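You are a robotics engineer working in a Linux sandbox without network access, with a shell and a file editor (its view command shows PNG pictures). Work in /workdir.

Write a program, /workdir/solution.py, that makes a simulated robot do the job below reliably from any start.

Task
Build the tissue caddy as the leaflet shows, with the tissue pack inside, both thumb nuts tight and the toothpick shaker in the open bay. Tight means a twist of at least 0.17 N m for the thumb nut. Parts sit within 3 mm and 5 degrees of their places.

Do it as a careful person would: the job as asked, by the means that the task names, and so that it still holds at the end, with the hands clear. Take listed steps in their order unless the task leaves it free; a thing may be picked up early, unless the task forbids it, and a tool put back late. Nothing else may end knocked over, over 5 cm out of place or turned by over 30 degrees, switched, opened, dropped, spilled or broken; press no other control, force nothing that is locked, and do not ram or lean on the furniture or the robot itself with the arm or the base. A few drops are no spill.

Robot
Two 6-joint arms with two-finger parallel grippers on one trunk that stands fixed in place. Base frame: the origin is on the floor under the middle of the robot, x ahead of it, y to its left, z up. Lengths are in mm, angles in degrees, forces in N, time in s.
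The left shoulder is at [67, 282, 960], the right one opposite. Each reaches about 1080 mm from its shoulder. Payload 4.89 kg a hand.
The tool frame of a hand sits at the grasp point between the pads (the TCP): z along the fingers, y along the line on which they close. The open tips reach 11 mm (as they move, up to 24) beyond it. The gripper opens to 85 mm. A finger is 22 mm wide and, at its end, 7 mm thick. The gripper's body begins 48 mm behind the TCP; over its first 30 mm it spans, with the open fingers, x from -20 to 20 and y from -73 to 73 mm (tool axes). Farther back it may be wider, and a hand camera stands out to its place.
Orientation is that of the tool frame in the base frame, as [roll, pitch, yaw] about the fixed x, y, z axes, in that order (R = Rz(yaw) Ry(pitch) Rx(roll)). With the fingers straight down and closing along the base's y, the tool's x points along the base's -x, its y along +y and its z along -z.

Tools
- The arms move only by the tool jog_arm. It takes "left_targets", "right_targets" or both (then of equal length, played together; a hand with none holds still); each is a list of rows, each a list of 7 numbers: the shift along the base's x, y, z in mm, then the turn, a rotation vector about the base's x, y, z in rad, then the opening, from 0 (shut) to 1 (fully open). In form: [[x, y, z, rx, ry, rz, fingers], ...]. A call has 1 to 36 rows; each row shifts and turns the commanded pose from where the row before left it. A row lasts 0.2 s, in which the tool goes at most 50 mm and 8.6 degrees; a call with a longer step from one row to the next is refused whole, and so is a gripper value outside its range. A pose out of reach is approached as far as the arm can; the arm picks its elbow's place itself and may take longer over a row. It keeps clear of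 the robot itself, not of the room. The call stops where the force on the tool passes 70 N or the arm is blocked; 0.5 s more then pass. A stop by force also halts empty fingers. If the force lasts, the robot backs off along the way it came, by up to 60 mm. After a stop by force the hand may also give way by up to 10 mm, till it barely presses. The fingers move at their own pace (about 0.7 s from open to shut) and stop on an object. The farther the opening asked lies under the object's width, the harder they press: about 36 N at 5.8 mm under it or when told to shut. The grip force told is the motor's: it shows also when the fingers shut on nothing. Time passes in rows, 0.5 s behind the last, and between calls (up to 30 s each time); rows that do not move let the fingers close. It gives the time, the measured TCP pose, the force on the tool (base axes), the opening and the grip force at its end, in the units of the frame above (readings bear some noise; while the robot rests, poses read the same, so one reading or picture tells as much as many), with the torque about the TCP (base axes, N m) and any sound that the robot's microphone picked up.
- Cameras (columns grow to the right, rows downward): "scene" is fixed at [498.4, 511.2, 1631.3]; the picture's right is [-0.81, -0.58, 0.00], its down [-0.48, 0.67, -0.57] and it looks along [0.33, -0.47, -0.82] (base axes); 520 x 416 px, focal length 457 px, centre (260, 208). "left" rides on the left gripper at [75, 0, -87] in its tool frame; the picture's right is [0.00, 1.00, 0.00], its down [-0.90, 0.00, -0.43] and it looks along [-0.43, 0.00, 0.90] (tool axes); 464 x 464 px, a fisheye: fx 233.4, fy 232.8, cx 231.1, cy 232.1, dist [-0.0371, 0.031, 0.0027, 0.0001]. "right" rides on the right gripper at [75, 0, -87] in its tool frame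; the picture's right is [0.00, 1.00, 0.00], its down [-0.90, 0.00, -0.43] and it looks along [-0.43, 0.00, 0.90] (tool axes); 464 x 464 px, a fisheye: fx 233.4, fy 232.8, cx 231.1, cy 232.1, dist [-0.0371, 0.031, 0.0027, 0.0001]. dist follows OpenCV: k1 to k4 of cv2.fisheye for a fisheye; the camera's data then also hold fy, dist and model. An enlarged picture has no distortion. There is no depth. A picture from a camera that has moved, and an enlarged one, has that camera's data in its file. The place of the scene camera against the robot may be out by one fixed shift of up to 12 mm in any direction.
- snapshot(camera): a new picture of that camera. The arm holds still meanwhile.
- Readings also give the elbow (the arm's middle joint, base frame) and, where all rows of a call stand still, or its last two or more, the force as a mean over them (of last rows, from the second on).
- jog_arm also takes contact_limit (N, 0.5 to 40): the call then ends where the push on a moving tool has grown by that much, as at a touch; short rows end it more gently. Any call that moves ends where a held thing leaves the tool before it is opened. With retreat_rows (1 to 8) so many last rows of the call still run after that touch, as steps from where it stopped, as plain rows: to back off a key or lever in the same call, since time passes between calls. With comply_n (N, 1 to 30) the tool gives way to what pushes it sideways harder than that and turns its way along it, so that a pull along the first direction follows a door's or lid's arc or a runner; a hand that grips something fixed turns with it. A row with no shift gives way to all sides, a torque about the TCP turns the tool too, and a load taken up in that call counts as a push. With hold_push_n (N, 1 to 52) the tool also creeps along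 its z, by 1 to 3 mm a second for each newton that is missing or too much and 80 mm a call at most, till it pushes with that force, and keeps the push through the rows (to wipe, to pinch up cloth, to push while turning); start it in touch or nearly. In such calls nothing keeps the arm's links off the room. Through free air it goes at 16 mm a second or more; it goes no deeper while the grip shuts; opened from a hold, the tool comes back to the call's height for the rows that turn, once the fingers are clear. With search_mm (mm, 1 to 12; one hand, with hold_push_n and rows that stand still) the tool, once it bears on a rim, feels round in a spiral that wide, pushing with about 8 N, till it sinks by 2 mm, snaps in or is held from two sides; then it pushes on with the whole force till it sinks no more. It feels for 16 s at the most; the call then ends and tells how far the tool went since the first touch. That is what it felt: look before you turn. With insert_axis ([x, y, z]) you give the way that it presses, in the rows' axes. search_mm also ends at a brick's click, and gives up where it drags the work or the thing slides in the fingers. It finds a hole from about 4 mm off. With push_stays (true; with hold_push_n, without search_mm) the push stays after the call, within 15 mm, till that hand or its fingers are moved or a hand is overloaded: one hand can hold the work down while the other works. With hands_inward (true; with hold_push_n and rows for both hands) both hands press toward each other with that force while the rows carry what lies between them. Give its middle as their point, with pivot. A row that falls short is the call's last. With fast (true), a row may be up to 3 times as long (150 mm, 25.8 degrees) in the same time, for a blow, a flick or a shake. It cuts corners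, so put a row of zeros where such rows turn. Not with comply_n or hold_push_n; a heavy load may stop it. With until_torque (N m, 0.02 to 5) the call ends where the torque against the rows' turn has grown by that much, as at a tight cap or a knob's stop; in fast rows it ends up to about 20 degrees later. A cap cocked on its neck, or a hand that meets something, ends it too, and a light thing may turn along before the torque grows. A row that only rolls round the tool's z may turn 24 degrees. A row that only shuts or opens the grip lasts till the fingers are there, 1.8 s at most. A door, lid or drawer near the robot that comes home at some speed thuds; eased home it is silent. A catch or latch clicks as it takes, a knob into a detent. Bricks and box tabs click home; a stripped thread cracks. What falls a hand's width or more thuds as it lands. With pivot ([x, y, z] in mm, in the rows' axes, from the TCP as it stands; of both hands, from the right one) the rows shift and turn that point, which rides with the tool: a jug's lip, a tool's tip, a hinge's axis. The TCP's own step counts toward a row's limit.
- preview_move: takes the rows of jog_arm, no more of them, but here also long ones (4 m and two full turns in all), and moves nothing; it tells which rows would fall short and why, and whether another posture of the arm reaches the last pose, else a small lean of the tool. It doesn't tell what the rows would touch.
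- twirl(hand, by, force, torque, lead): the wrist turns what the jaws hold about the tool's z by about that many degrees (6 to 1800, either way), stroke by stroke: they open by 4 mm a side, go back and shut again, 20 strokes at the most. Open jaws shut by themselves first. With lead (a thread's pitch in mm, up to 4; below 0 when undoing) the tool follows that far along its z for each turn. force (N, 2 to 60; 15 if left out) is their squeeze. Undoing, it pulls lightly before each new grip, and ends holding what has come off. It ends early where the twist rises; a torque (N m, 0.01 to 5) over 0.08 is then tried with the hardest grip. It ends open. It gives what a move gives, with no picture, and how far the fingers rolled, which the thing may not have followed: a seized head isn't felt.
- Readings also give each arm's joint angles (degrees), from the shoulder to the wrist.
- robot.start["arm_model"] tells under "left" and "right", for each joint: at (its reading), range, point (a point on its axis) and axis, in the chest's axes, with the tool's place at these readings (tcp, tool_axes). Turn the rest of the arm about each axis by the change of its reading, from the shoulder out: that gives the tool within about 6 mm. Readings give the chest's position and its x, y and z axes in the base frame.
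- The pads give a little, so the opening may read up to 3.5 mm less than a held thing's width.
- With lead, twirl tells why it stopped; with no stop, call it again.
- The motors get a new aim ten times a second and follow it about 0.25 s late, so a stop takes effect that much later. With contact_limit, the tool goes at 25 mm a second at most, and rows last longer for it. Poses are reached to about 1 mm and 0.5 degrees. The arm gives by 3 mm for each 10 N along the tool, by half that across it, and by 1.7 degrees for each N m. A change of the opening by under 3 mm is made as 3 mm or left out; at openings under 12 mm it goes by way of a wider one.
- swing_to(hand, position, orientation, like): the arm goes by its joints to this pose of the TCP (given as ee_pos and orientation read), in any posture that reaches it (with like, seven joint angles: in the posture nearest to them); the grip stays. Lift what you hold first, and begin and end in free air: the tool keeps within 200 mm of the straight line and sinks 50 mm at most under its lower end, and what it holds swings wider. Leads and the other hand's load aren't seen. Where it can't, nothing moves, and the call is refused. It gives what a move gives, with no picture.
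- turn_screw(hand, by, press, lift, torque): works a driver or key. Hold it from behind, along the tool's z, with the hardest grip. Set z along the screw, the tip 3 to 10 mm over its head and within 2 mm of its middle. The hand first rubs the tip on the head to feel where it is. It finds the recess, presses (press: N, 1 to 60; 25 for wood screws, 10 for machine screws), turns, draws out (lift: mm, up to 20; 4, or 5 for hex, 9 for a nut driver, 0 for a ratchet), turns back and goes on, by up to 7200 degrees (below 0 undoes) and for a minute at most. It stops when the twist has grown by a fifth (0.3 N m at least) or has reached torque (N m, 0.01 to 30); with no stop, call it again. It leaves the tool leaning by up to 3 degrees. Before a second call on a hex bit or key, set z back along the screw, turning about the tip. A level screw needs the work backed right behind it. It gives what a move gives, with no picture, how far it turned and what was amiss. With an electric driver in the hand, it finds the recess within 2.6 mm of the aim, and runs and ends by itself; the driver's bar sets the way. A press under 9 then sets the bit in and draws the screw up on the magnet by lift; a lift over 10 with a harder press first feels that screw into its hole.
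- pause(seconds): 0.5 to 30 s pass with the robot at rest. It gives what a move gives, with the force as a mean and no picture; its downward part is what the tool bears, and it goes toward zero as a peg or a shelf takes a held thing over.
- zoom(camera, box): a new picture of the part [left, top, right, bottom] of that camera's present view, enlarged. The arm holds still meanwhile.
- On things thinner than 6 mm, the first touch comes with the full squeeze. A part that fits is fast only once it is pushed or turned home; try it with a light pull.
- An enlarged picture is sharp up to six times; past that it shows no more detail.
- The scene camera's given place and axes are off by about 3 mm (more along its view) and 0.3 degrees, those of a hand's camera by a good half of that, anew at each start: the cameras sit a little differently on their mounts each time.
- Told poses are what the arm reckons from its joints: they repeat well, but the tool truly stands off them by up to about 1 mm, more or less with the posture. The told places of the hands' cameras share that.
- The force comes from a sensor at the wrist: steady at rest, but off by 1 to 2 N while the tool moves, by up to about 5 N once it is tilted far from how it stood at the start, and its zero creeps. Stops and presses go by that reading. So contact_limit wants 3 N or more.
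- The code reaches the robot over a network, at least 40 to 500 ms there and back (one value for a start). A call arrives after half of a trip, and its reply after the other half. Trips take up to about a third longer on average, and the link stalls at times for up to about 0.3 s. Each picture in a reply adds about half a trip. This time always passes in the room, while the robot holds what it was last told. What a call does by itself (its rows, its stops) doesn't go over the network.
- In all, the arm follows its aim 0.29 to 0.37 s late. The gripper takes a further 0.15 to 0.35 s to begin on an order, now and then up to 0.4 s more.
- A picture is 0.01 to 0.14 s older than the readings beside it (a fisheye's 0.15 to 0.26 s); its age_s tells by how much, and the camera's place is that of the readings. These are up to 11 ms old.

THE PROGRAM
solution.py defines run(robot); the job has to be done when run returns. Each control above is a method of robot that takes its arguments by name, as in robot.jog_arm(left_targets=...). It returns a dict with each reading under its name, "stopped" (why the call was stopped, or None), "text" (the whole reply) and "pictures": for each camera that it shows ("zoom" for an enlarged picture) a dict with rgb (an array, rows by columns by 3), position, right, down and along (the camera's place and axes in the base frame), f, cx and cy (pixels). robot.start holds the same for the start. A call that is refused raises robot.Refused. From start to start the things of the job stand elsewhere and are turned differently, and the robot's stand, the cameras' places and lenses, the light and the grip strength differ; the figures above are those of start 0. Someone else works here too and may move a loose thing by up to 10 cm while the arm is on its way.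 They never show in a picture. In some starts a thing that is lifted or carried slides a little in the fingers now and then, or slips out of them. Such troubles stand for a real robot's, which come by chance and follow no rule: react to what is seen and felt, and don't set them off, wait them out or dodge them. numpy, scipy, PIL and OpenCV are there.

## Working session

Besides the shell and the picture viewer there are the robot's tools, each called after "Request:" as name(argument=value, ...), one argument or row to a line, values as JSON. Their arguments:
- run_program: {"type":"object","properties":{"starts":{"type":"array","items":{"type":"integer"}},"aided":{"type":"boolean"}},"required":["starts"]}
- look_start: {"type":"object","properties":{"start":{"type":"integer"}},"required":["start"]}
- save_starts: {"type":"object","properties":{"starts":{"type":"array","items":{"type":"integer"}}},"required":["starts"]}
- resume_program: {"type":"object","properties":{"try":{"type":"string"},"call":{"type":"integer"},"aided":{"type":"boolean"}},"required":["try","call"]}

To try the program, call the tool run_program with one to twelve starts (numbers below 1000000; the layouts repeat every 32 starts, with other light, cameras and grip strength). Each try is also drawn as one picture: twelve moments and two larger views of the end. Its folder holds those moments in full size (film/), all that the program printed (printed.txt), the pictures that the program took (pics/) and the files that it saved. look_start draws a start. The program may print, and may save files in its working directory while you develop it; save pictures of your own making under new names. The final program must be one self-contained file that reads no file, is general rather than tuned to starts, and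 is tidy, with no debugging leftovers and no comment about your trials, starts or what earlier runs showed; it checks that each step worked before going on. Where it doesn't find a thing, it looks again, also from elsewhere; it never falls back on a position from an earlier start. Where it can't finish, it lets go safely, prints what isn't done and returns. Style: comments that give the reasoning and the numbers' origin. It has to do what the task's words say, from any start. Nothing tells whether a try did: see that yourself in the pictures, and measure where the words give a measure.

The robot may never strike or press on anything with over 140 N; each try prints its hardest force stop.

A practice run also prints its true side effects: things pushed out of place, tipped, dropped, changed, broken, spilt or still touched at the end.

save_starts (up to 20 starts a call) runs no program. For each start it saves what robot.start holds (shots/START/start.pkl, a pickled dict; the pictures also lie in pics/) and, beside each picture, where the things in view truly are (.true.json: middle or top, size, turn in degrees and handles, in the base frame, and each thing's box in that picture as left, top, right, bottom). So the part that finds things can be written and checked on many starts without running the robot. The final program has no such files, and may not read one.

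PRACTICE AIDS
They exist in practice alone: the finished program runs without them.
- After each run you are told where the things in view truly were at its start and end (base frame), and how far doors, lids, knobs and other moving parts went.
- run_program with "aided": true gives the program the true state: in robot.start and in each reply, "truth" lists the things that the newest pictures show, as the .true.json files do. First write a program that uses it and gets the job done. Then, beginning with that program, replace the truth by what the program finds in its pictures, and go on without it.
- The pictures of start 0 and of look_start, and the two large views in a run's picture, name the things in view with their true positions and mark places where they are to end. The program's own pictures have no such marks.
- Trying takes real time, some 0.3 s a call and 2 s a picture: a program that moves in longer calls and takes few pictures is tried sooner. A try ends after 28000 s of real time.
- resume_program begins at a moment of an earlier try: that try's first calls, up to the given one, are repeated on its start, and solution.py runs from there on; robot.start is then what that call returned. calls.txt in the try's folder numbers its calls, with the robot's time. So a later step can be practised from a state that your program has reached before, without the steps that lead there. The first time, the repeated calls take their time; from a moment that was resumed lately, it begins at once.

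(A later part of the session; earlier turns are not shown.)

```bash
cd /workdir && cat mk.sh && wc -l src/*.py dev/*.py && cat src/a_geometry.py src/b_parts.py
```

```text
#!/bin/sh
# mk.sh [dev|final] [replacement for z_run.py]
cd /workdir
if [ "$1" = final ]; then cat src/[a-z]_*.py > solution.py; else cat src/[a-y]_*.py ${2:-src/z_run.py} dev/trace.py > solution.py; fi
python3 -c "import solution"
   183 src/a_geometry.py
    72 src/b_parts.py
   294 src/c_vision.py
   196 src/d_arm.py
   261 src/e_bench.py
   262 src/f_handling.py
   256 src/g_build.py
     9 src/z_run.py
    14 dev/dbg.py
    16 dev/e1.py
    22 dev/e2.py
    11 dev/e3.py
    12 dev/e4.py
     6 dev/e5.py
    67 dev/geo1.py
    22 dev/lab.py
    23 dev/meas.py
    40 dev/off.py
    16 dev/pics.py
    17 dev/plan.py
    15 dev/rep.py
    11 dev/surv.py
    22 dev/t1.py
   107 dev/trace.py
    51 dev/xlib.py
  2005 total
"""Builds the tissue caddy that the leaflet shows."""
import dataclasses
import functools
import math
import re

import cv2
import numpy as np
from scipy.ndimage import gaussian_filter, gaussian_filter1d, map_coordinates
from scipy.optimize import least_squares
from scipy.sparse import csr_matrix
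from scipy.sparse.csgraph import dijkstra
from scipy.spatial import ConvexHull
from scipy.spatial.transform import Rotation

# --------------------------------------------------------------------------------------------
# Poses are 4 x 4 matrices; lengths are in mm and angles in degrees.
# --------------------------------------------------------------------------------------------

X, Y, Z = np.eye(3)
inv = np.linalg.inv


class Trouble(Exception):
    """A step didn't work; the text says which."""


def unit(v):
    return v / np.maximum(np.linalg.norm(v, axis=-1, keepdims=True), 1e-12)


def dots(a, b):
    return (a * b).sum(-1)


def wrap(angle):
    return (angle + 180) % 360 - 180


def shift(x=0.0, y=0.0, z=0.0):
    pose = np.eye(4)
    pose[:3, 3] = x, y, z
    return pose


def turn(vector):
    """The turn about a vector, by its length."""
    pose = np.eye(4)
    pose[:3, :3] = cv2.Rodrigues(np.radians(np.asarray(vector, float)))[0]
    return pose


def place(x, y, z, yaw=0.0):
    return shift(x, y, z) @ turn(Z * yaw)


def nudge(step):
    """The pose of six numbers: a shift and a turn vector."""
    return shift(*step[:3]) @ turn(step[3:])


def steps_of(pose):
    """The six numbers of a pose, as nudge takes them."""
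    return np.r_[pose[:3, 3], Rotation.from_matrix(pose[:3, :3]).as_rotvec(degrees=True)]


def carry(pose, points):
    return np.asarray(points, float) @ pose[:3, :3].T + pose[:3, 3]


def yaw_of(pose):
    return math.degrees(math.atan2(pose[1, 0], pose[0, 0]))


def heading(yaw):
    return turn(Z * yaw)[:3, 0]


def angle_between(a, b):
    return math.degrees(math.acos(np.clip(unit(a) @ unit(b), -1, 1)))


def distance(a, b):
    return float(np.linalg.norm(a[:3, 3] - b[:3, 3]))


DOWN = turn(Y * 180)  # fingers straight down, closing along y, the camera on the -x side


def hand_pose(position, yaw=0.0, lean=(0.0, 0.0, 0.0)):
    """Fingers down, turned by yaw and then leaned by a level turn vector."""
    return shift(*position) @ turn(lean) @ turn(Z * yaw) @ DOWN


def yaw_and_lean(pose):
    """Undoes hand_pose."""
    axis = np.cross(-Z, pose[:3, 2])
    lean = unit(axis) * angle_between(-Z, pose[:3, 2])
    return yaw_of(turn(-lean) @ pose @ DOWN), lean


class Piece:
    """A convex solid: the hull of some corners, swollen by a rounding radius."""

    def __init__(self, corners, colour=None, radius=0.0):
        self.corners, self.colour, self.radius = np.asarray(corners, float), colour, radius
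        self.hull = ConvexHull(self.corners)
        self.planes = np.unique(self.hull.equations.round(5), axis=0) - [0, 0, 0, radius]

    def edge_samples(self, pitch):
        """Points on the edges, each with the edge's direction and its two faces' normals."""
        normals, samples = self.hull.equations[:, :3], []
        for face, others in enumerate(self.hull.neighbors):
            for k, other in enumerate(others):
                if other > face and normals[face] @ normals[other] < 0.9999:
                    a, b = self.corners[np.delete(self.hull.simplices[face], k)]
                    count = max(1, round(np.linalg.norm(b - a) / pitch))
                    samples += [(a + (b - a) * (i + 0.5) / count, unit(b - a),
                                 normals[face], normals[other]) for i in range(count)]
        return np.array(samples)

    def entry(self, origin, rays):
        """At which multiple of each ray the solid begins; inf for rays that miss it."""
        slope = rays @ self.planes[:, :3].T
        slope[np.abs(slope) < 1e-9] = 1e-9
        at = -(self.planes[:, :3] @ origin + self.planes[:, 3]) / slope
        first = np.where(slope < 0, at, -np.inf).max(-1)
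        last = np.where(slope > 0, at, np.inf).min(-1)
        return np.where((first < last) & (last > 0), first, np.inf)

    def gap(self, points):
        """A lower bound on the points' distances from the solid; below 0 inside it."""
        return (points @ self.planes[:, :3].T + self.planes[:, 3]).max(-1)


def block(xs, ys, zs, colour=None, radius=0.0):
    spans = [(min(span) + radius, max(span) - radius) for span in (xs, ys, zs)]
    return Piece([(x, y, z) for x in spans[0] for y in spans[1] for z in spans[2]], colour, radius)


def lathe(profile, colour=None, at=(0.0, 0.0), sides=24):
    """A round solid about an upright axis, from (radius, height) pairs."""
    angles = np.arange(sides) * 2 * np.pi / sides
    return Piece([(at[0] + r * math.cos(a), at[1] + r * math.sin(a), z)
                  for r, z in profile for a in angles], colour)


class Shape:
    """A thing made of convex pieces, with samples on the edges of those that have a colour."""

    def __init__(self, pieces, pitch=4.0):
        self.pieces = pieces
        self.corners = np.concatenate([piece.corners for piece in pieces])
        self.skin = np.concatenate([self.corners] + [piece.edge_samples(9)[:, 0] for piece in pieces])
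        self.middle = (self.corners.min(0) + self.corners.max(0)) / 2
        self.size = np.linalg.norm(np.ptp(self.corners, axis=0))
        sampled = {k: piece.edge_samples(pitch) for k, piece in enumerate(pieces) if piece.colour}
        if sampled:
            self.colour = pieces[min(sampled)].colour
            self.edges = np.concatenate(list(sampled.values()))
            self.owners = np.concatenate([[k] * len(edges) for k, edges in sampled.items()])
            self.radii = np.array([pieces[k].radius for k in self.owners])

    def entries(self, pose, origin, rays):
        origin, rays = carry(inv(pose), origin), rays @ pose[:3, :3]
        return np.array([piece.entry(origin, rays) for piece in self.pieces])

    def gap(self, pose, points):
        points = carry(inv(pose), points)
        return np.min([piece.gap(points) for piece in self.pieces], axis=0)


def clearance(shape, pose, others, enough=30.0):
    """The least gap between a shape and the others, given as (shape, pose); enough at the most."""
    points, least = carry(pose, shape.skin), enough
    low, high = points.min(0) - enough, points.max(0) + enough
    for other, at in others:
        theirs = carry(at, other.skin)
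        if (theirs.max(0) > low).all() and (theirs.min(0) < high).all():
            least = min(least, other.gap(at, points).min(), shape.gap(pose, theirs).min())
    return least


# --------------------------------------------------------------------------------------------
# The kit and the gripper, as measured in close pictures and by touch. Each shape has its origin
# in the middle of its underside and x along its length.
# --------------------------------------------------------------------------------------------

TABLE = 740.0
FLOOR, RIM, STUD_TIP = 16.0, 78.0, 95.0  # the frame's base, posts and studs end at these heights
POST_XS, POST_Y = (-105.0, 45.0, 105.0), 40.0
STUDS = ((-105.0, -40.0), (45.0, 40.0))
PANEL_HEIGHT, PANEL_LENGTHS = 61.5, {"cross": 71.0, "long": 141.0, "short": 51.0}
PANEL_SEATS = {"cross": [place(x, 0, FLOOR, 90) for x in POST_XS],
               "long": [place(-30, y, FLOOR) for y in (-POST_Y, POST_Y)],
               "short": [place(75, y, FLOOR) for y in (-POST_Y, POST_Y)]}
PACK_SEAT, LID_SEAT, SHAKER_SEAT = shift(-30, 0, FLOOR), shift(-30, 0, RIM), shift(75, 0, FLOOR)
RACK_FLOOR, RACK_PITCH = 8.0, 32.0
LID_THICKNESS, LID_REST = 8.0, 12.0
PACK_HEIGHT, NUT_HEIGHT, SHAKER_HEIGHT = 50.0, 15.0, 86.0

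FRAME = Shape(
    [block((-119, 119), (-54, 54), (2, FLOOR), "walnut", 1.5)]  # it stands on low feet
    + [block((x - 8, x + 8), (y - 8, y + 8), (FLOOR - 1, RIM), "walnut", 0.6)
       for x in POST_XS for y in (-POST_Y, POST_Y)]
    + [lathe([(3, RIM), (3, STUD_TIP - 2), (2.2, STUD_TIP)], None, at, 8) for at in STUDS])
PANELS = {kind: Shape([block((-length / 2, length / 2), (-2.5, 2.5), (0, PANEL_HEIGHT), "pine", 0.6)], 2.5)
          for kind, length in PANEL_LENGTHS.items()}
RACK_SLOTS = [shift(0, RACK_PITCH * k, RACK_FLOOR) for k in range(-3, 4)]
RACK = Shape([block((-45, 45), (-112, 112), (0, RACK_FLOOR), "black"),
              block((-20, 20), (-112, 112), (0, 26), "black")])
# Whichever panel stands in a slot, it hides at least as much of the rack as a short one does.
FULL_RACK = Shape(RACK.pieces + [Piece(carry(slot, PANELS["short"].corners)) for slot in RACK_SLOTS])
LID = Shape([block((-83, 83), (14, 50), (0, LID_THICKNESS), "walnut"),
             block((-83, 83), (-50, -14), (0, LID_THICKNESS), "walnut"),
             block((-83, -46), (-50, 50), (0, LID_THICKNESS), "walnut"),
             block((46, 83), (-50, 50), (0, LID_THICKNESS), "walnut")])
PACK = Shape([block((-61, 61), (-28, 28), (0, PACK_HEIGHT), "blue", 4.0)])
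# A nut's side mirrors its surroundings; only the top keeps the colour of brass.
NUT = Shape([lathe([(11.5, 13), (11.5, 14), (10.3, NUT_HEIGHT)], "brass", sides=40),
             lathe([(10.5, 3), (11.3, 4), (11.3, 13)], sides=16), lathe([(7, 0), (7, 4)], sides=8)])
# Between the pads the top's chamfer mirrors them, and the flat face is all that shows.
NUT_FACE = Shape([lathe([(10.3, 14.5), (10.3, NUT_HEIGHT)], "brass", sides=40), lathe([(9, 3), (9, 14)], sides=12)])
SHAKER = Shape([lathe([(19, 0), (19, 70)], "green"),
                lathe([(20, 68), (20, 83), (17, SHAKER_HEIGHT)])], 3.0)
LID_STAND = Shape([block((side * 42, side * 65), (-29, 29), (0, LID_REST)) for side in (-1, 1)])
STUD = Shape([lathe([(3, 0), (3, 7), (2.2, 9)], "brass", sides=16)], 1.5)  # the part above the lid
# An A3 sheet that leans back by 26 degrees, from the middle of its foot, with the room behind it.
LEAFLET = Shape([Piece([(x, y, z) for y in (-215, 215) for x, z in ((-8, 0), (122, 270), (200, 0))])])

CAMERA_ON_HAND = shift(75, 0, -87) @ turn(Y * -25.5) @ turn(Z * 90)  # right, down, along


def tip_reach(width):
    """How far the fingertips lie beyond the TCP: 11 mm open and 24 mm shut, on an arc between."""
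    return 24.2 - 13.2 * (max(width - 8, 0) / 77) ** 2


def gripper(width, camera=True):
    """The hand in its tool frame, a little oversize."""
    return gripper_shape(round(width), camera)


@functools.cache
def gripper_shape(width, camera):
    tip, half = tip_reach(width), width / 2
    pieces = [block((-38, 38), (-45, 45), (-300, -60)), block((-20, 20), (-40, 40), (-60, -48))]
    for side in (-1, 1):  # a pad, and the links behind it
        pieces.append(block((-11, 11), (side * half, side * (half + 7.5)), (tip - 38, tip)))
        pieces.append(Piece([(sx * x, side * y, z) for sx in (-1, 1) for x, y, z in (
            (9, half + 7, tip - 16), (9, half + 13, tip - 20), (14, half + 20, tip - 42),
            (20, half + 3, tip - 44), (14, half + 33, tip - 58), (14, 70, -78), (20, 5, -78))]))
    return Shape(pieces + [block((38, 100), (-24, 24), (-135, -78))] * camera)
```

```bash
cd /workdir && cat src/c_vision.py src/d_arm.py
```

```text
# --------------------------------------------------------------------------------------------
# Seeing: colours, and outlines of known shapes
# --------------------------------------------------------------------------------------------

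# Each colour's first and last hue (the angle of log red/green against log green/blue, with the
# table as white) and its least strength. The limits lie midway between the measured colours.
HUES = {"walnut": (15, 53, 0.10), "pine": (53, 70, 0.17), "brass": (68, 105, 0.45),
        "green": (112, 168, 0.12), "blue": (195, 250, 0.06)}


def ramp(value, start, end):
    return np.clip((value - start) / (end - start), 0, 1)


def log_colour(rgb):
    return np.log(rgb.astype(np.float32) + 4)


class Picture:
    """An undistorted picture with its camera's pose and the solids that may hide things in it."""

    def __init__(self, data, white, mount=np.eye(4), blockers=()):
        self.rgb, self.f = data["rgb"], data["f"]
        self.centre = np.array([data["cx"], data["cy"]]) - 0.5  # told from the pixels' corner
        self.size = np.array(self.rgb.shape[1::-1])
        self.told = shift(*data["position"])
        axes = np.column_stack([data["right"], data["down"], data["along"]])
        self.told[:3, :3] = Rotation.from_matrix(axes).as_matrix()
        self.pose = self.told @ mount
        self.blockers = list(blockers)
        # Dividing by the table's colour takes out the camera's cast and the light's strength.
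        self.logs = log_colour(cv2.GaussianBlur(self.rgb.astype(np.float32), (0, 0), 0.7)) - white
        self.masks = {}

    @property
    def eye(self):
        return self.pose[:3, 3]

    def pixels(self, points):
        local = (points - self.eye) @ self.pose[:3, :3]
        return self.centre + self.f * local[..., :2] / np.maximum(local[..., 2:], 1.0)

    def rays(self, pixels):
        flat = (np.asarray(pixels, float) - self.centre) / self.f
        return np.concatenate([flat, np.ones_like(flat[..., :1])], -1) @ self.pose[:3, :3].T

    def on_level(self, pixels, height):
        rays = self.rays(pixels)
        return self.eye + rays * (height - self.eye[2]) / rays[..., 2:]

    def holds(self, pixels, margin=1):
        return ((pixels >= margin) & (pixels <= self.size - 1 - margin)).all(-1)

    def mask(self, colour):
        """How well each pixel fits a part's colour, from 0 to 1."""
        if colour not in self.masks:
            red, green, blue = np.moveaxis(self.logs, -1, 0)
            strength = np.hypot(red - green, green - blue)
            if colour == "black":
                fit = ramp(green, -0.8, -1.2) * ramp(strength, 0.36, 0.24)
            else:
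                first, last, weakest = HUES[colour]
                hue = np.degrees(np.arctan2(green - blue, red - green)) % 360
                if colour == "blue":  # shadows are faintly blue too, but they aren't bright
                    weakest = weakest + 0.12 * ramp(green, -0.05, -0.3)
                fit = ramp(hue, first - 3, first + 3) * ramp(hue, last + 3, last - 3)
                fit *= ramp(strength, 0.7 * weakest, 1.3 * weakest) * ramp(green, -2.6, -2.2)
            self.masks[colour] = fit.astype(np.float32)
        return self.masks[colour]

    def read(self, image, pixels):
        return map_coordinates(image, [pixels[..., 1], pixels[..., 0]], order=1, mode="nearest")

    def hidden(self, points, others=()):
        """Which points lie behind a hand or one of the other things, given as (shape, pose)."""
        rays, hit = points - self.eye, np.zeros(points.shape[:-1], bool)
        for shape, pose in self.blockers + list(others):
            hit |= shape.entries(pose, self.eye, rays).min(0) < 1
        return hit

    def outline(self, shape, pose, others, width):
        """The shape's outline where it is in clear view for width pixels on both sides.

        Gives the points (in the shape's frame), their pixels and their outward normals."""
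        eye = carry(inv(pose), self.eye)
        points, along, face_a, face_b = np.moveaxis(shape.edges, 1, 0)
        rays = points - eye
        keep = (dots(rays, face_a) < 0) != (dots(rays, face_b) < 0)
        out = unit(np.cross(rays[keep], along[keep]))
        out *= np.sign(dots(out, (face_a + face_b)[keep]))[:, None]
        points = points[keep] + out * shape.radii[keep, None]
        pixel = np.linalg.norm(points - eye, axis=1, keepdims=True) / self.f
        world, world_out = carry(pose, points), out @ pose[:3, :3].T * pixel
        pixels = self.pixels(world)
        tangent = unit(self.pixels(carry(pose, points + along[keep] * 0.1)) - pixels)
        normals = tangent[:, ::-1] * [1, -1]
        normals *= np.sign(dots(normals, self.pixels(world + world_out) - pixels))[:, None]
        good = self.holds(pixels, width + 2) & ((world - self.eye) @ self.pose[:3, 2] > 20)
        for step in (-width, 1, width):
            beside = world + world_out * step
            good &= ~self.hidden(beside, others)
            if step > 0:
                entries = shape.entries(pose, self.eye, beside - self.eye)
                entries[shape.owners[keep], np.arange(len(beside))] = np.inf  # no piece hides itself
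                good &= np.isinf(entries).all(0)
        return points[good], pixels[good], normals[good]

    def match_edges(self, shape, pose, others, width):
        """Finds the true edge within width pixels of each outline point.

        Gives the points that have one, the edge's pixels and normals, and the number tried."""
        points, pixels, normals = self.outline(shape, pose, others, min(width, 5))
        if not len(points):
            return points, pixels, normals, 0
        offsets = np.arange(-width - 3, width + 3.1, 0.5)
        lines = pixels[:, None] + offsets[:, None] * normals[:, None]
        sideways = normals[:, None, ::-1] * [1, -1]
        # The colour mask tells which edge is the part's own: its colour inside, none outside.
        fit = sum(self.read(self.mask(shape.colour), lines + k * sideways) for k in (-1, 0, 1)) / 3
        drop = np.zeros_like(fit)
        drop[:, 6:-6] = (fit[:, :-12] + fit[:, 2:-10] - fit[:, 10:-2] - fit[:, 12:]) / 2
        # The plain picture's steepest step there tells where it is to a fraction of a pixel.
        slope = np.linalg.norm([
            gaussian_filter1d(sum(self.read(plane, lines + k * sideways) for k in (-1, 0, 1)), 1.6, order=1)
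            for plane in np.moveaxis(self.rgb.astype(np.float32), -1, 0)], axis=0)
        peaks = (slope >= np.roll(slope, 1, 1)) & (slope >= np.roll(slope, -1, 1)) & (drop > 0.45)
        merit = peaks * drop * np.sqrt(slope) * (1 - 0.5 * np.abs(offsets) / width)
        rows, best = np.arange(len(points)), merit.argmax(1).clip(1, len(offsets) - 2)
        before, top, after = (slope[rows, best + k] for k in (-1, 0, 1))
        found = offsets[best] + 0.25 * (before - after) / np.minimum(before - 2 * top + after, -1e-6)
        good = merit[rows, best] > 0
        return points[good], (pixels + found[:, None] * normals)[good], normals[good], len(points)


ON_TABLE = np.array([30, 30, 0.7, 0.1, 0.1, 30])  # how loose each of a pose's six numbers is


class Fit:
    """A shape to be fitted: a guess of its pose and how loose that is, along and about some axes.

    Once fitted it has a pose, and the count and share of its outline points on true edges."""

    def __init__(self, shape, guess, loose=ON_TABLE, axes=None):
        self.shape, self.pose, self.loose = shape, guess, np.asarray(loose, float)
        self.axes = shift(*guess[:3, 3]) if axes is None else axes
        self.local = inv(self.axes) @ guess
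        self.count, self.share = 0, 0.0

    def posed(self, step):
        return self.axes @ nudge(step) @ self.local


def fit_outlines(fits, pictures, others=(), widths=(14, 7, 3, 2), shaky=(), shake=(1,) * 6):
    """Moves shapes till their outlines lie on the pictures' edges, searching ever more narrowly.

    The pictures in shaky share an error in their camera's pose, as loose as shake. It is fitted
    along with the shapes and returned."""
    loose = np.concatenate([fit.loose for fit in fits] + [shake])
    steps, cameras = np.zeros(len(loose)), {picture: picture.pose for picture in shaky}
    for width in widths:
        matches = [[picture.match_edges(fit.shape, fit.pose, list(others) + [
            (other.shape, other.pose) for other in fits if other is not fit], width)
            for picture in pictures] for fit in fits]

        def misses(steps):
            correction, found = nudge(steps[-6:]), []
            for picture in shaky:
                picture.pose = cameras[picture] @ correction
            for fit, step, matched in zip(fits, steps.reshape(-1, 6), matches):
                fit.pose = fit.posed(step)
                found.append(np.concatenate([dots(picture.pixels(carry(fit.pose, points)) - pixels, normals)
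                                             for picture, (points, pixels, normals, _) in zip(pictures, matched)]))
            return found

        def weighed(steps):
            # Far misses are other things' edges and count little. Neighbouring points share
            # their errors, so the guess is weighed as if a point were good to one pixel only.
            scale, miss = 0.2 + width / 6, np.concatenate(misses(steps))
            return np.r_[np.sign(miss) * scale * np.sqrt(np.log1p((miss / scale) ** 2)), steps / loose]

        steps = least_squares(weighed, steps, x_scale=np.minimum(loose, 1), max_nfev=20).x
        for fit, miss, matched in zip(fits, misses(steps), matches):
            fit.count = int((np.abs(miss) < 1.3).sum())
            fit.share = fit.count / max(sum(match[3] for match in matched), 1)
    return nudge(steps[-6:])


def best_fit(shape, guesses, loose, pictures, others, widths, axes=None):
    """Fits a shape from each of several guesses, and gives the fit that explains the most edges."""
    fits = [Fit(shape, guess, loose, axes) for guess in guesses]
    for fit in fits:
        fit_outlines([fit], pictures, others, widths)
    return max(fits, key=lambda fit: fit.count * fit.share)


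def table_grid(xs, ys, level, cell):
    return np.stack(np.meshgrid(np.arange(*xs, cell), np.arange(*ys, cell), [level], indexing="ij"), -1)[:, :, 0]


def candidates(shape, rest, yaws, picture, others, area):
    """Where a picture shows something of a shape's colour and silhouette: (score, pose) pairs.

    rest is the shape's pose when it rests at x = y = 0; area gives the spans of x and y to search."""
    corners = carry(rest, np.concatenate([piece.corners for piece in shape.pieces if piece.colour]))
    size, level = np.linalg.norm(np.ptp(corners, axis=0)), corners[:, 2].min() + 0.3 * np.ptp(corners[:, 2])
    cell = max(2.0, size / 55)
    grid = table_grid(*area, level, cell)
    pixels = picture.pixels(grid)
    flat = (picture.read(picture.mask(shape.colour), pixels) * picture.holds(pixels)).astype(np.float32)
    spots = flat > 0.1
    flat[spots] *= ~picture.hidden(grid[spots], others)
    _, _, boxes, middles = cv2.connectedComponentsWithStats((flat > 0.5).astype(np.uint8))
    half, found = int(size / cell), []
    padded = cv2.copyMakeBorder(flat, *[half] * 4, cv2.BORDER_CONSTANT)
    for (left, top, width, height, cells), middle in zip(boxes[1:], middles[1:]):
        if cells * cell ** 2 < 0.015 * size ** 2:
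            continue
        # Perspective leans a silhouette, so it is drawn for the place of this very patch.
        here = grid[round(middle[1]), round(middle[0]), :2]
        window = padded[top:top + height + 2 * half, left:left + width + 2 * half]
        scored = []
        for yaw in yaws:
            kernel = np.zeros((2 * half + 1,) * 2, np.uint8)
            for piece in sorted(shape.pieces, key=lambda piece: not piece.colour):
                seen = picture.on_level(picture.pixels(carry(place(*here, 0, yaw) @ rest, piece.corners)), level)
                polygon = cv2.convexHull(np.int32(((seen[:, :2] - here)[:, ::-1] / cell + half) * 8))
                cv2.fillConvexPoly(kernel, polygon, 1 if piece.colour else 2, shift=3)
            inside, around = kernel == 1, (cv2.dilate(kernel, np.ones((7, 7))) > 0) & (kernel == 0)
            weights = (inside / max(inside.sum(), 1) - around / around.sum()).astype(np.float32)
            _, score, _, (column, row) = cv2.minMaxLoc(cv2.matchTemplate(window, weights, cv2.TM_CCORR))
            scored.append((score, place(*grid[top + row, left + column, :2], 0, yaw) @ rest))
        # The best of each half turn goes on: a frame looks much the same from either end.
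        for part in (scored[:30], scored[30:]):
            found += sorted(part, key=lambda pair: -pair[0])[:1]
    return found


def locate(shape, rests, yaws, pictures, others, area):
    """Every place where the pictures show the shape, as Fits, the most convincing first."""
    guesses = [guess for rest in rests for picture in pictures
               for guess in candidates(shape, rest, yaws, picture, others, area) if guess[0] > 0.25]
    fits = []
    for score, guess in sorted(guesses, key=lambda pair: -pair[0])[:6]:
        fit = Fit(shape, guess)
        fit_outlines([fit], pictures, others, (8, 4, 2))
        fit.score = score
        if fit.share > 0.4 and fit.count >= 10:
            fits.append(fit)
    return sorted(fits, key=lambda fit: -fit.share - fit.score)


def table_white(data):
    """The table's colour in a picture from above: most of the work area is bare."""
    picture = Picture(data, 0.0)
    pixels = picture.pixels(table_grid((680, 960), (-450, 450), TABLE, 8))
    pixels = pixels[picture.holds(pixels)].astype(int)
    return np.median(picture.logs[pixels[:, 1], pixels[:, 0]], axis=0)


def table_edge(pictures):
    """The x at which the dark floor gives way to the bright table."""
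    grid = table_grid((520, 720), (-400, 400), TABLE, 2)
    rises = []
    for picture in pictures:
        pixels = picture.pixels(grid)
        rise = gaussian_filter1d(picture.read(picture.logs[..., 1], pixels), 1.5, axis=0, order=1)
        rises.append(np.clip(rise, 0, 0.05) * picture.holds(pixels))
    return float(grid[sum(rises).sum(1).argmax(), 0, 0])


def find_leaflet(pictures, others):
    """The leaflet's pose, or None: it shows as a wide patch that is warmer than the table."""
    cell, half = 4.0, 62
    grid = table_grid((920, 1240), (-640, 640), TABLE, cell)
    votes = np.zeros(grid.shape[:2], np.float32)
    for picture in pictures:
        pixels = picture.pixels(grid)
        warmth = picture.read(gaussian_filter(picture.logs[..., 0] - picture.logs[..., 2], 1), pixels)
        # The paper is 0.11 warmer; in shadow the table is colder and in full light a little warmer.
        votes += (2 * ramp(warmth, 0.04, 0.09) - 1) * (picture.holds(pixels) & ~picture.hidden(grid, others))
    votes = cv2.copyMakeBorder(votes.clip(-1, 1), half, half, 0, 0, cv2.BORDER_CONSTANT)
    around = table_grid((-half, half + 1), (-half, half + 1), 0, 1) * cell
    best, pose = 0.9, None
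    for yaw in np.arange(-24, 24.1, 1.5):
        back, along, _ = np.moveaxis(carry(place(0, 0, 0, -yaw), around), -1, 0)
        sheet = (back > 0) & (back < 50) & (np.abs(along) < 210)
        bare = (back > -24) & (back < 50) & (np.abs(along) < 235) & ~sheet
        scores = cv2.matchTemplate(votes, np.float32(sheet / sheet.sum() - bare / bare.sum()), cv2.TM_CCORR)
        _, score, _, (column, row) = cv2.minMaxLoc(scores)
        if score > best:
            best, pose = score, place(*grid[row, column + half], yaw)
    return pose


# --------------------------------------------------------------------------------------------
# An arm with its gripper and camera
# --------------------------------------------------------------------------------------------

class Arm:
    ROW_SHIFT, ROW_TURN, ROWS = 48.0, 8.4, 36  # just inside what jog_arm takes
    WRIST_RANGE = 168.0  # the last joint ends at 175 degrees

    def __init__(self, link, name):
        self.link, self.name = link, name
        self.side = 1 if name == "left" else -1
        self.opening = self.width
        self.mount, self.white = np.eye(4), None
        # The arm's lengths, from its model: the shoulder, elbow and first wrist axes are parallel.
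        model = link.state["arm_model"][name]
        points, across = np.array(model["point"]), np.array(model["axis"][1])
        flat = points - np.outer(points @ across, across)
        self.base = points[0] + link.state["chest position"]
        self.offset = (points[6] - points[0]) @ across
        self.span = np.linalg.norm(flat[3] - flat[1]) + np.linalg.norm(flat[4] - flat[3])
        self.wrist = np.linalg.norm(np.cross(flat[6] - flat[4], model["axis"][6]))
        self.hand = (np.array(model["tcp"]) - points[5]) @ np.array(model["tool_axes"])[:, 2]

    @property
    def pose(self):
        pose = shift(*self.link.state[self.name + "_ee_pos"])
        angles = self.link.state[self.name + "_orientation"]
        pose[:3, :3] = Rotation.from_euler("xyz", angles, degrees=True).as_matrix()
        return pose

    @property
    def width(self):
        return self.link.state[self.name + "_gripper_width"]

    @property
    def force(self):
        return np.array(self.link.state[self.name + "_contact_force"])

    @property
    def torque(self):
        return np.array(self.link.state[self.name + "_torque"])

    def posture(self, pose):
        """For a tool pose: the reach to spare, the last joint's angle and the arm's bearing."""
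        centre = pose[:3, 3] - self.hand * pose[:3, 2] - self.base
        radius = max(math.hypot(*centre[:2]), abs(self.offset) + 1)
        bearing = math.degrees(math.atan2(centre[1], centre[0]) - math.asin(self.offset / radius))
        across = heading(bearing + 90)
        link = unit(np.cross(pose[:3, 2], across))
        spare = self.span - np.linalg.norm(centre - self.wrist * link - self.offset * across)
        roll = math.degrees(math.atan2(link @ pose[:3, 1], -link @ pose[:3, 0]))
        return spare, roll, bearing

    def reaches(self, pose, spare=8.0):
        reach, roll, _ = self.posture(pose)
        return reach >= spare and abs(roll) <= self.WRIST_RANGE

    def upright_reach(self, height):
        """How far from its base's axis the hand gets with the fingers straight down."""
        return 900 + self.posture(hand_pose((self.base[0] + 900, self.base[1], height)))[0]

    def outward(self, point):
        return unit((np.asarray(point) - self.base) * [1, 1, 0])

    def drawn_in(self, pose, spare=8.0):
        """The pose, drawn toward the shoulder as far as it takes to be in reach."""
        for _ in range(8):
            lack = spare - self.posture(pose)[0]
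            if lack < 0.2:
                break
            pose = shift(*(-lack * self.outward(pose[:3, 3]))) @ pose
        return pose

    def between(self, start, end, speed, turn_speed, eased=True):
        """Poses for the rows of a straight move that turns the way the wrist allows."""
        ends = []
        for pose in (start, end):
            yaw, lean = yaw_and_lean(pose)
            _, roll, bearing = self.posture(pose)
            ends.append(np.r_[pose[:3, 3], bearing - roll + wrap(yaw - bearing + roll), lean])
        change = ends[1] - ends[0]
        count = max(1, math.ceil(np.linalg.norm(change[:3]) / speed),
                    math.ceil((abs(change[3]) + np.linalg.norm(change[4:])) / turn_speed))
        shares = np.arange(1, count + 1) / count
        if eased and count > 2:  # half-length first and last rows keep a held thing from being jerked
            shares = np.r_[(np.arange(count) + 0.5) / count, 1]
        rows = [ends[0] + change * share for share in shares]
        return [self.drawn_in(hand_pose(row[:3], row[3], row[4:]), 2.0) for row in rows]

    def move(self, *goals, speed=42.0, rest=0, **options):
        """Goes through the goals in straight lines, at speed mm a row; gives why it stopped."""
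        poses = [self.pose]
        for k, goal in enumerate(goals):
            poses += poses[-1:] * (k > 0)  # the arm lags, and would cut the corner without a halt
            poses += self.between(poses[-1], goal, speed, self.ROW_TURN * 0.95)
        return self.follow(poses, rest, **options)

    def glide(self, goals, speed=10.0):
        """Goes slowly through goals that lie along one smooth way."""
        poses = [self.pose]
        for goal in goals:
            poses += self.between(poses[-1], goal, speed, speed / 3, eased=False)
        return self.follow(poses, 1)

    def follow(self, poses, rest, **options):
        rows = []
        for before, after in zip(poses, poses[1:]):
            step = np.r_[after[:3, 3] - before[:3, 3], steps_of(after @ inv(before))[3:]]
            parts = math.ceil(max(np.linalg.norm(step[:3]) / self.ROW_SHIFT,
                                  np.linalg.norm(step[3:]) / self.ROW_TURN, 1))
            rows += [np.r_[step[:3], np.radians(step[3:])] / parts] * parts
        return self.jog(rows + [np.zeros(6)] * rest, **options)

    def jog(self, rows, **options):
        rows = [[*map(float, row), min(1.0, max(0.0, self.opening / 85))] for row in rows]
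        for first in range(0, len(rows), self.ROWS):
            reply = self.link.call("jog_arm", **{self.name + "_targets": rows[first:first + self.ROWS]}, **options)
            if reply["stopped"]:
                return reply["stopped"]
        return None

    def settle(self, goal, limits, tip):
        """Brings a point of the tool to where the goal has it, closer than a plain move does.

        The arm takes no step under 1 mm or 0.5 degrees along any of the tool's axes, so a small
        error can't be corrected directly. A short trip out and back leaves a new small error on
        that axis alone, and such trips are made till all six are within their limits."""
        trips = np.zeros(6)
        for _ in range(16):
            error = steps_of(shift(*-tip) @ inv(goal) @ self.pose @ shift(*tip))
            wrong = np.abs(error) > limits
            if not wrong.any():
                return
            trips += wrong
            out = wrong * np.array([4.0, 4.0, -4.0, 2.5, 2.5, 2.5])
            back = -out - wrong * error / np.maximum(trips, 1) ** 0.7  # averages the scatter out
            axes = self.pose[:3, :3]
            rows = [np.r_[axes @ step[:3], axes @ np.radians(step[3:])] for step in (out, 0 * out, back)]
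            self.expect(self.jog(rows + [np.zeros(6)]))

    def expect(self, stopped):
        if stopped:
            raise Trouble(f"the {self.name} arm was stopped: {stopped}")

    def solid(self):
        return gripper(self.width), self.pose

    def set_opening(self, opening):
        self.opening = opening
        self.jog([np.zeros(6)] * 2)
        return self.width

    def photograph(self, points, others=(), margin=8):
        """An enlarged picture from the hand's camera that takes in the points."""
        local = carry(inv(self.pose @ CAMERA_ON_HAND), points)
        lens = self.link.state["lenses"][self.name]
        angles = np.arctan2(np.linalg.norm(local[:, :2], axis=1), local[:, 2])
        pixels = unit(local[:, :2]) * angles[:, None] * lens["f"] + [lens["cx"], lens["cy"]]
        # Beyond 0.8 rad from the axis an undistorted picture is stretched too much to be of use.
        low, high = (np.clip(edge, 45, 419) for edge in (pixels.min(0) - margin, pixels.max(0) + margin))
        half = max(55.0, *(high - low) / 2)  # finer pixels would only show the shapes' own errors
        middle = np.clip((low + high) / 2, 45 + half, 419 - half)
        box = [int(round(value)) for value in (*(middle - half), *(middle + half))]
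        data = self.link.call("zoom", camera=self.name, box=box)["pictures"]["zoom"]
        hand = (gripper(self.width, camera=False), self.pose)
        if self.white is None:
            self.white = table_white(data)
        return Picture(data, self.white, self.mount, [hand, *others])


def view_pose(target, azimuth, elevation, span):
    """The tool pose that puts the camera span mm from a target, on the given side and steepness.

    The target lies 15 degrees off the tool's z, where the fingers don't hide it."""
    eye = target + span * (math.cos(math.radians(elevation)) * heading(azimuth)
                           + math.sin(math.radians(elevation)) * Z)
    pose = hand_pose((0, 0, 0), azimuth + 180, heading(azimuth + 90) * (75 - elevation))
    return shift(*(eye - carry(pose, CAMERA_ON_HAND[:3, 3]))) @ pose


class Link:
    """The robot, with its latest readings."""

    def __init__(self, robot):
        self.robot, self.state = robot, dict(robot.start)
        self.state["lenses"] = robot.start["pictures"]

    def call(self, name, **arguments):
        try:
            reply = getattr(self.robot, name)(**arguments)
        except self.robot.Refused as refusal:
            raise Trouble(f"{name} was refused: {refusal}") from refusal
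        self.state.update(reply)
        return reply
```

```bash
cd /workdir && cat src/e_bench.py
```

```text
# --------------------------------------------------------------------------------------------
# The things on the table, and keeping track of them
# --------------------------------------------------------------------------------------------

HALF_TURN, FULL_TURN = range(0, 180, 6), range(0, 360, 6)
ANY_WAY = np.array([30, 30, 10, 15, 15, 30])  # how loose the pose of a thing is that has fallen


@dataclasses.dataclass(eq=False)
class Thing:
    """A thing, how it is handled, and where it is: free, or on a carrier (a hand or a thing)."""

    name: str
    shape: Shape
    yaws: range = range(1)  # the turns that a search tries; just one for a round thing
    rest: float = 0.0  # how high its underside rests over the table
    grips: list = ()  # where the fingertips may end, each with the hand's yaw
    width: float = 0.0  # between the pads
    opening: float = 0.0  # of the jaws that come for it
    squeeze: float = 0.0  # the opening asked for to hold it
    release: float = 0.0  # the opening that lets it go in the caddy, where room is short
    play: tuple = (10, 1, 10, 2, 10, 2)  # in the pads it can slide and swing, but only in their plane
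    limits: tuple = (1, 1, 2, 1, 1, 1)  # how exactly it is lined up: a third of its clearance or so
    short_of: float = 0.0  # how far above its seat it is let go
    carrier: object = None
    local: np.ndarray = None  # its pose on the carrier; None till it is found
    origin: np.ndarray = None  # where it was last picked up
    seat: np.ndarray = None  # where on the frame it is bound for

    @property
    def pose(self):
        return self.local if self.carrier is None else self.carrier.pose @ self.local

    @property
    def middle(self):
        return carry(self.pose, self.shape.middle)

    def points(self):
        return carry(self.pose, self.shape.corners)

    def put_at(self, pose, carrier=None):
        self.carrier, self.local = carrier, pose if carrier is None else inv(carrier.pose) @ pose

    def seen_at(self, pose):
        """Takes over a fitted pose, less the small errors in height and tilt of a thing at rest."""
        level = TABLE + self.rest
        if self.carrier is None and abs(pose[2, 3] - level) < 4 and angle_between(pose[:3, 2], Z) < 2:
            pose = place(*pose[:2, 3], level, yaw_of(pose))
        self.put_at(pose, self.carrier)


def both_ways(point):
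    """A grip with the camera on either side."""
    return [(point, 0), (point, 180)]


def all_ways(height):
    return [((0, 0, height), yaw) for yaw in range(0, 360, 15)]


def new_panel(kind):
    # Neighbours in the rack stand 27 mm apart, which leaves room for jaws opened to 19 mm. Beside
    # the pack there is no room for a finger, so a long panel slides the last 10 mm alone. The
    # grooves leave 0.7 mm across and 1.3 mm along.
    depth, short_of = (20, 10) if kind == "long" else (25, 0)
    yaw_limit = min(0.28, math.degrees(0.36 / PANEL_LENGTHS[kind]))
    return Thing(f"{kind} panel", PANELS[kind], HALF_TURN, 0, both_ways((0, 0, PANEL_HEIGHT - depth)), 5, 19, 0, 14,
                 (10, 1, 10, 0.3, 10, 0.15), (0.45, 0.18, 1, 0.22, 0.3, yaw_limit), short_of)


class Bench:
    """The two arms and what they know of the table."""

    def __init__(self, robot):
        self.link = Link(robot)
        self.arms = [Arm(self.link, "left"), Arm(self.link, "right")]
        posts = [((x, y, RIM - 26), yaw) for x in POST_XS for y in (-POST_Y, POST_Y) for yaw in range(0, 360, 90)]
        self.frame = Thing("frame", FRAME, FULL_TURN, 0, posts, 16, 36, 0)
        self.rack = Thing("rack", FULL_RACK, range(-90, 90, 6))
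        # The lid is wider than the jaws open: one finger goes into its slot.
        strips = both_ways((0, 32, -8)) + both_ways((0, -32, -8))
        self.lid = Thing("lid", LID, HALF_TURN, LID_REST, strips, 36, 52, 0, 46,
                         (10, 1, 4, 3, 6, 0.5), (0.4, 0.4, 1, 0.4, 0.4, 0.25))
        self.pack = Thing("tissue pack", PACK, HALF_TURN, 0, both_ways((0, 0, 22)), 56, 74, 50, 66)
        self.shaker = Thing("shaker", SHAKER, grips=all_ways(56) + all_ways(70), width=40, opening=56,
                            squeeze=34, release=47, limits=(0.5, 0.5, 1, 0.4, 0.4, 5))
        self.nuts = [Thing("thumb nut", NUT, grips=all_ways(3), width=23, opening=38, release=33,
                           limits=(0.3, 0.3, 1, 0.4, 0.4, 5)) for _ in STUDS]
        self.leaflet, self.stand = Thing("leaflet", LEAFLET), Thing("lid's stand", LID_STAND)
        self.panels, self.edge = [], None
        self.doubted = set()  # the things to look for after a mishap

    def things(self):
        return [self.frame, self.rack, self.lid, self.pack, self.shaker, *self.nuts,
                *self.panels, self.leaflet, self.stand]

    def solids(self, *skipped):
        return [(thing.shape, thing.pose) for thing in self.things()
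                if thing.local is not None and thing not in skipped]

    def carried(self, carrier):
        return [thing for thing in self.things() if thing.carrier is carrier]

    def other(self, arm):
        return self.arms[arm is self.arms[0]]

    def nearer_arm(self, point):
        return max(self.arms, key=lambda arm: arm.side * point[1])

    def viewer(self, point):
        """The empty hand that is best placed to look at a point, with the other out of its way."""
        arm = self.nearer_arm(point)
        arm = self.other(arm) if self.carried(arm) else arm
        self.park(self.other(arm))
        return arm

    def photograph(self, arm, points, margin=8):
        return arm.photograph(points, [self.other(arm).solid()], margin)

    def travel(self, arm, goal, rest=1):
        """Goes to a pose by way of a height at which hand and load clear every thing."""
        start, loads = arm.pose, self.carried(arm)
        below = np.concatenate([gripper(arm.width).corners] + [
            carry(shift(z=15) @ load.local, load.shape.corners) for load in loads])  # it may slide that far
        hang = max(-(below @ pose[2, :3]).min() for pose in (start, goal))
        height = TABLE + FLOOR + SHAKER_HEIGHT + 12 + hang  # nothing is taller than the shaker in its bay
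        vias = [shift(z=height - pose[2, 3]) @ pose for pose in (start, goal) if pose[2, 3] < height - 1]
        arm.expect(arm.move(*vias, goal, rest=rest))

    def park(self, arm):
        """Out of the other arm's way, short of the table."""
        goal = hand_pose((540, arm.side * 340, 1000))
        if distance(arm.pose, goal) > 5:
            self.travel(arm, goal, rest=0)

    def view(self, arm, pose, points):
        """A picture of some points from an empty hand, taken as near to a pose as it gets."""
        if arm.pose[2, 3] > TABLE + 170:  # lower down, opening fingers could touch something
            arm.opening = 85
        self.travel(arm, arm.drawn_in(pose), rest=2)
        return self.photograph(arm, points)

    def overview(self, round):
        """A picture of each half of the table; later rounds look from other places."""
        x, y, lean = ((755, 210, 7), (690, 110, 18), (800, 330, 5), (800, 110, 0))[round % 4]
        return [self.view(self.viewer((x, side * y)), hand_pose((x, side * y, 1110), 0, -Y * lean),
                          [(i, side * j, TABLE) for i in (570, 1060) for j in (-90, 510)]) for side in (1, -1)]

    def look_around(self, point, reach):
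        """Pictures from two sides of all that lies within some reach of a point on the table."""
        arm, point = self.viewer(point), np.r_[point[:2], TABLE + 30]
        corners = [point + (i, j, 0) for i in (-reach, reach) for j in (-reach, reach)]
        bearing = arm.posture(hand_pose(point))[2]
        return [self.view(arm, view_pose(point, bearing + 180 + side, 62, 200 + reach / 2), corners)
                for side in (-55, 55)]

    def search(self, thing, pictures):
        """Looks for a thing that rests on the table, away from where the others are known to be."""
        contents = self.carried(thing)
        others = self.solids(thing, self.stand, *contents)
        shape = Shape(thing.shape.pieces + [
            Piece(carry(part.local, piece.corners), "walnut" if part is self.lid else None)
            for part in contents for piece in part.shape.pieces]) if contents else thing.shape
        area = ((self.edge + 4, 1120), (-570, 570))
        for fit in locate(shape, [shift(z=TABLE + thing.rest)], thing.yaws, pictures, others, area):
            if clearance(thing.shape, fit.pose, others) > -6:
                thing.carrier = None
                thing.seen_at(fit.pose)
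                return True
        return False

    def survey(self):
        """Finds the table's edge and every thing on it."""
        for round in range(4):
            pictures = self.overview(round)
            self.edge = self.edge or table_edge(pictures)
            for thing in (self.frame, self.lid, self.rack, self.leaflet, self.pack, self.shaker, *self.nuts):
                if thing is self.leaflet:  # its drawings of the small parts must not be taken for them
                    thing.put_at(find_leaflet(pictures, self.solids(thing)))
                elif thing.local is None:
                    self.search(thing, pictures)
            if self.lid.local is not None:
                self.stand.put_at(self.lid.pose @ shift(z=-LID_REST))
            missing = [thing.name for thing in self.things() if thing.local is None and thing is not self.leaflet]
            if not missing:
                return
        raise Trouble("not found: " + ", ".join(missing))

    def read_rack(self):
        """Tells the panels in the rack apart by how far their pine reaches from the middle."""
        arm = self.viewer(self.rack.middle)
        azimuth = 180 + (yaw_of(self.rack.pose) + 90) % 180 - 90
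        pictures = [self.view(arm, view_pose(carry(self.rack.pose, (0, y, 40)), azimuth, 72, 270),
                              carry(self.rack.pose, FULL_RACK.corners * [1.7, 1, 1])) for y in (-55, 55)]
        fit = best_fit(FULL_RACK, [self.rack.pose], ON_TABLE, pictures, (), (14, 7, 3, 2))
        if fit.share < 0.35:
            raise Trouble("the panels in the rack can't be made out")
        self.rack.seen_at(fit.pose)

        def pine(slot, xs):  # pine in every view of a point means that a panel fills it
            points = carry(fit.pose @ slot, [(s * x, 0, z) for s in (-1, 1) for x in xs for z in (35, 45, 55)])
            return np.mean(np.min([p.read(p.mask("pine"), p.pixels(points)) for p in pictures], axis=0))

        # The kit has two long, three cross and two short panels.
        slots = sorted(RACK_SLOTS, key=lambda slot: pine(slot, (45, 55, 65)))
        slots = sorted(slots[:5], key=lambda slot: pine(slot, (29, 31, 33))) + slots[5:]
        self.panels = [new_panel(kind) for kind in ["short"] * 2 + ["cross"] * 3 + ["long"] * 2]
        for panel, slot in zip(self.panels, slots):
            panel.put_at(self.rack.pose @ slot, self.rack)
        self.rack.shape = RACK

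    def calibrate(self, arm):
        """Finds the camera's true seat on the hand from four views of the frame."""
        self.park(self.other(arm))
        middle = carry(self.frame.pose, (0, 0, 30))
        bearing = arm.posture(hand_pose(middle))[2]
        pictures = [self.view(arm, view_pose(middle, bearing + 180 + side, 70, span), self.frame.points())
                    for side, span in ((-90, 210), (0, 210), (0, 380), (90, 210))]
        fit = Fit(FRAME, self.frame.pose, (30, 30, 0.3, 0.1, 0.1, 30))
        # The told seat is out by about 2 mm and 0.2 degrees.
        mount = fit_outlines([fit], pictures, self.solids(self.frame), shaky=pictures, shake=(2, 2, 3, 0.2, 0.2, 0.2))
        if fit.share < 0.7:
            raise Trouble("the frame can't be measured")
        arm.mount = arm.mount @ mount
        self.frame.seen_at(fit.pose)

    def look_at(self, thing, arm, shape=None, loose=ON_TABLE):
        """Fits a resting thing to one close picture; gives False if it isn't where it was."""
        picture = self.photograph(arm, thing.points(), margin=14)
        fit = best_fit(shape or thing.shape, [thing.pose], loose, [picture], self.solids(thing), (24, 12, 5, 2))
        if fit.share < 0.45 or fit.count < 10:
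            return False
        if len(thing.yaws) == 1:  # a round thing has no turn of its own
            fit.pose[:3, :3] = thing.pose[:3, :3]
        thing.seen_at(fit.pose)
        return True

    def recognise(self, thing, pictures):
        """Tries where a thing was last, where it was taken from and where it was bound for."""
        guesses = [thing.pose, thing.origin, None if thing.seat is None else self.frame.pose @ thing.seat]
        fit = best_fit(thing.shape, [guess for guess in guesses if guess is not None],
                       ON_TABLE if thing in (self.frame, self.rack) else ANY_WAY,
                       pictures, self.solids(thing), (14, 7, 3, 2))
        if fit.share < 0.55 or fit.count < 20:
            return False
        if not thing.carrier or distance(fit.pose, thing.pose) > 8:
            thing.carrier = None
        thing.seen_at(fit.pose)
        return True

    def find_again(self, thing):
        """Looks for a thing that may have been moved or have fallen: nearby, then everywhere."""
        pictures = self.look_around(thing.middle, 110 + thing.shape.size / 2)
        if self.recognise(thing, pictures) or self.search(thing, pictures):
            return
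        for round in range(4):
            if self.search(thing, self.overview(round)):
                return
        raise Trouble(f"the {thing.name} is lost")
```

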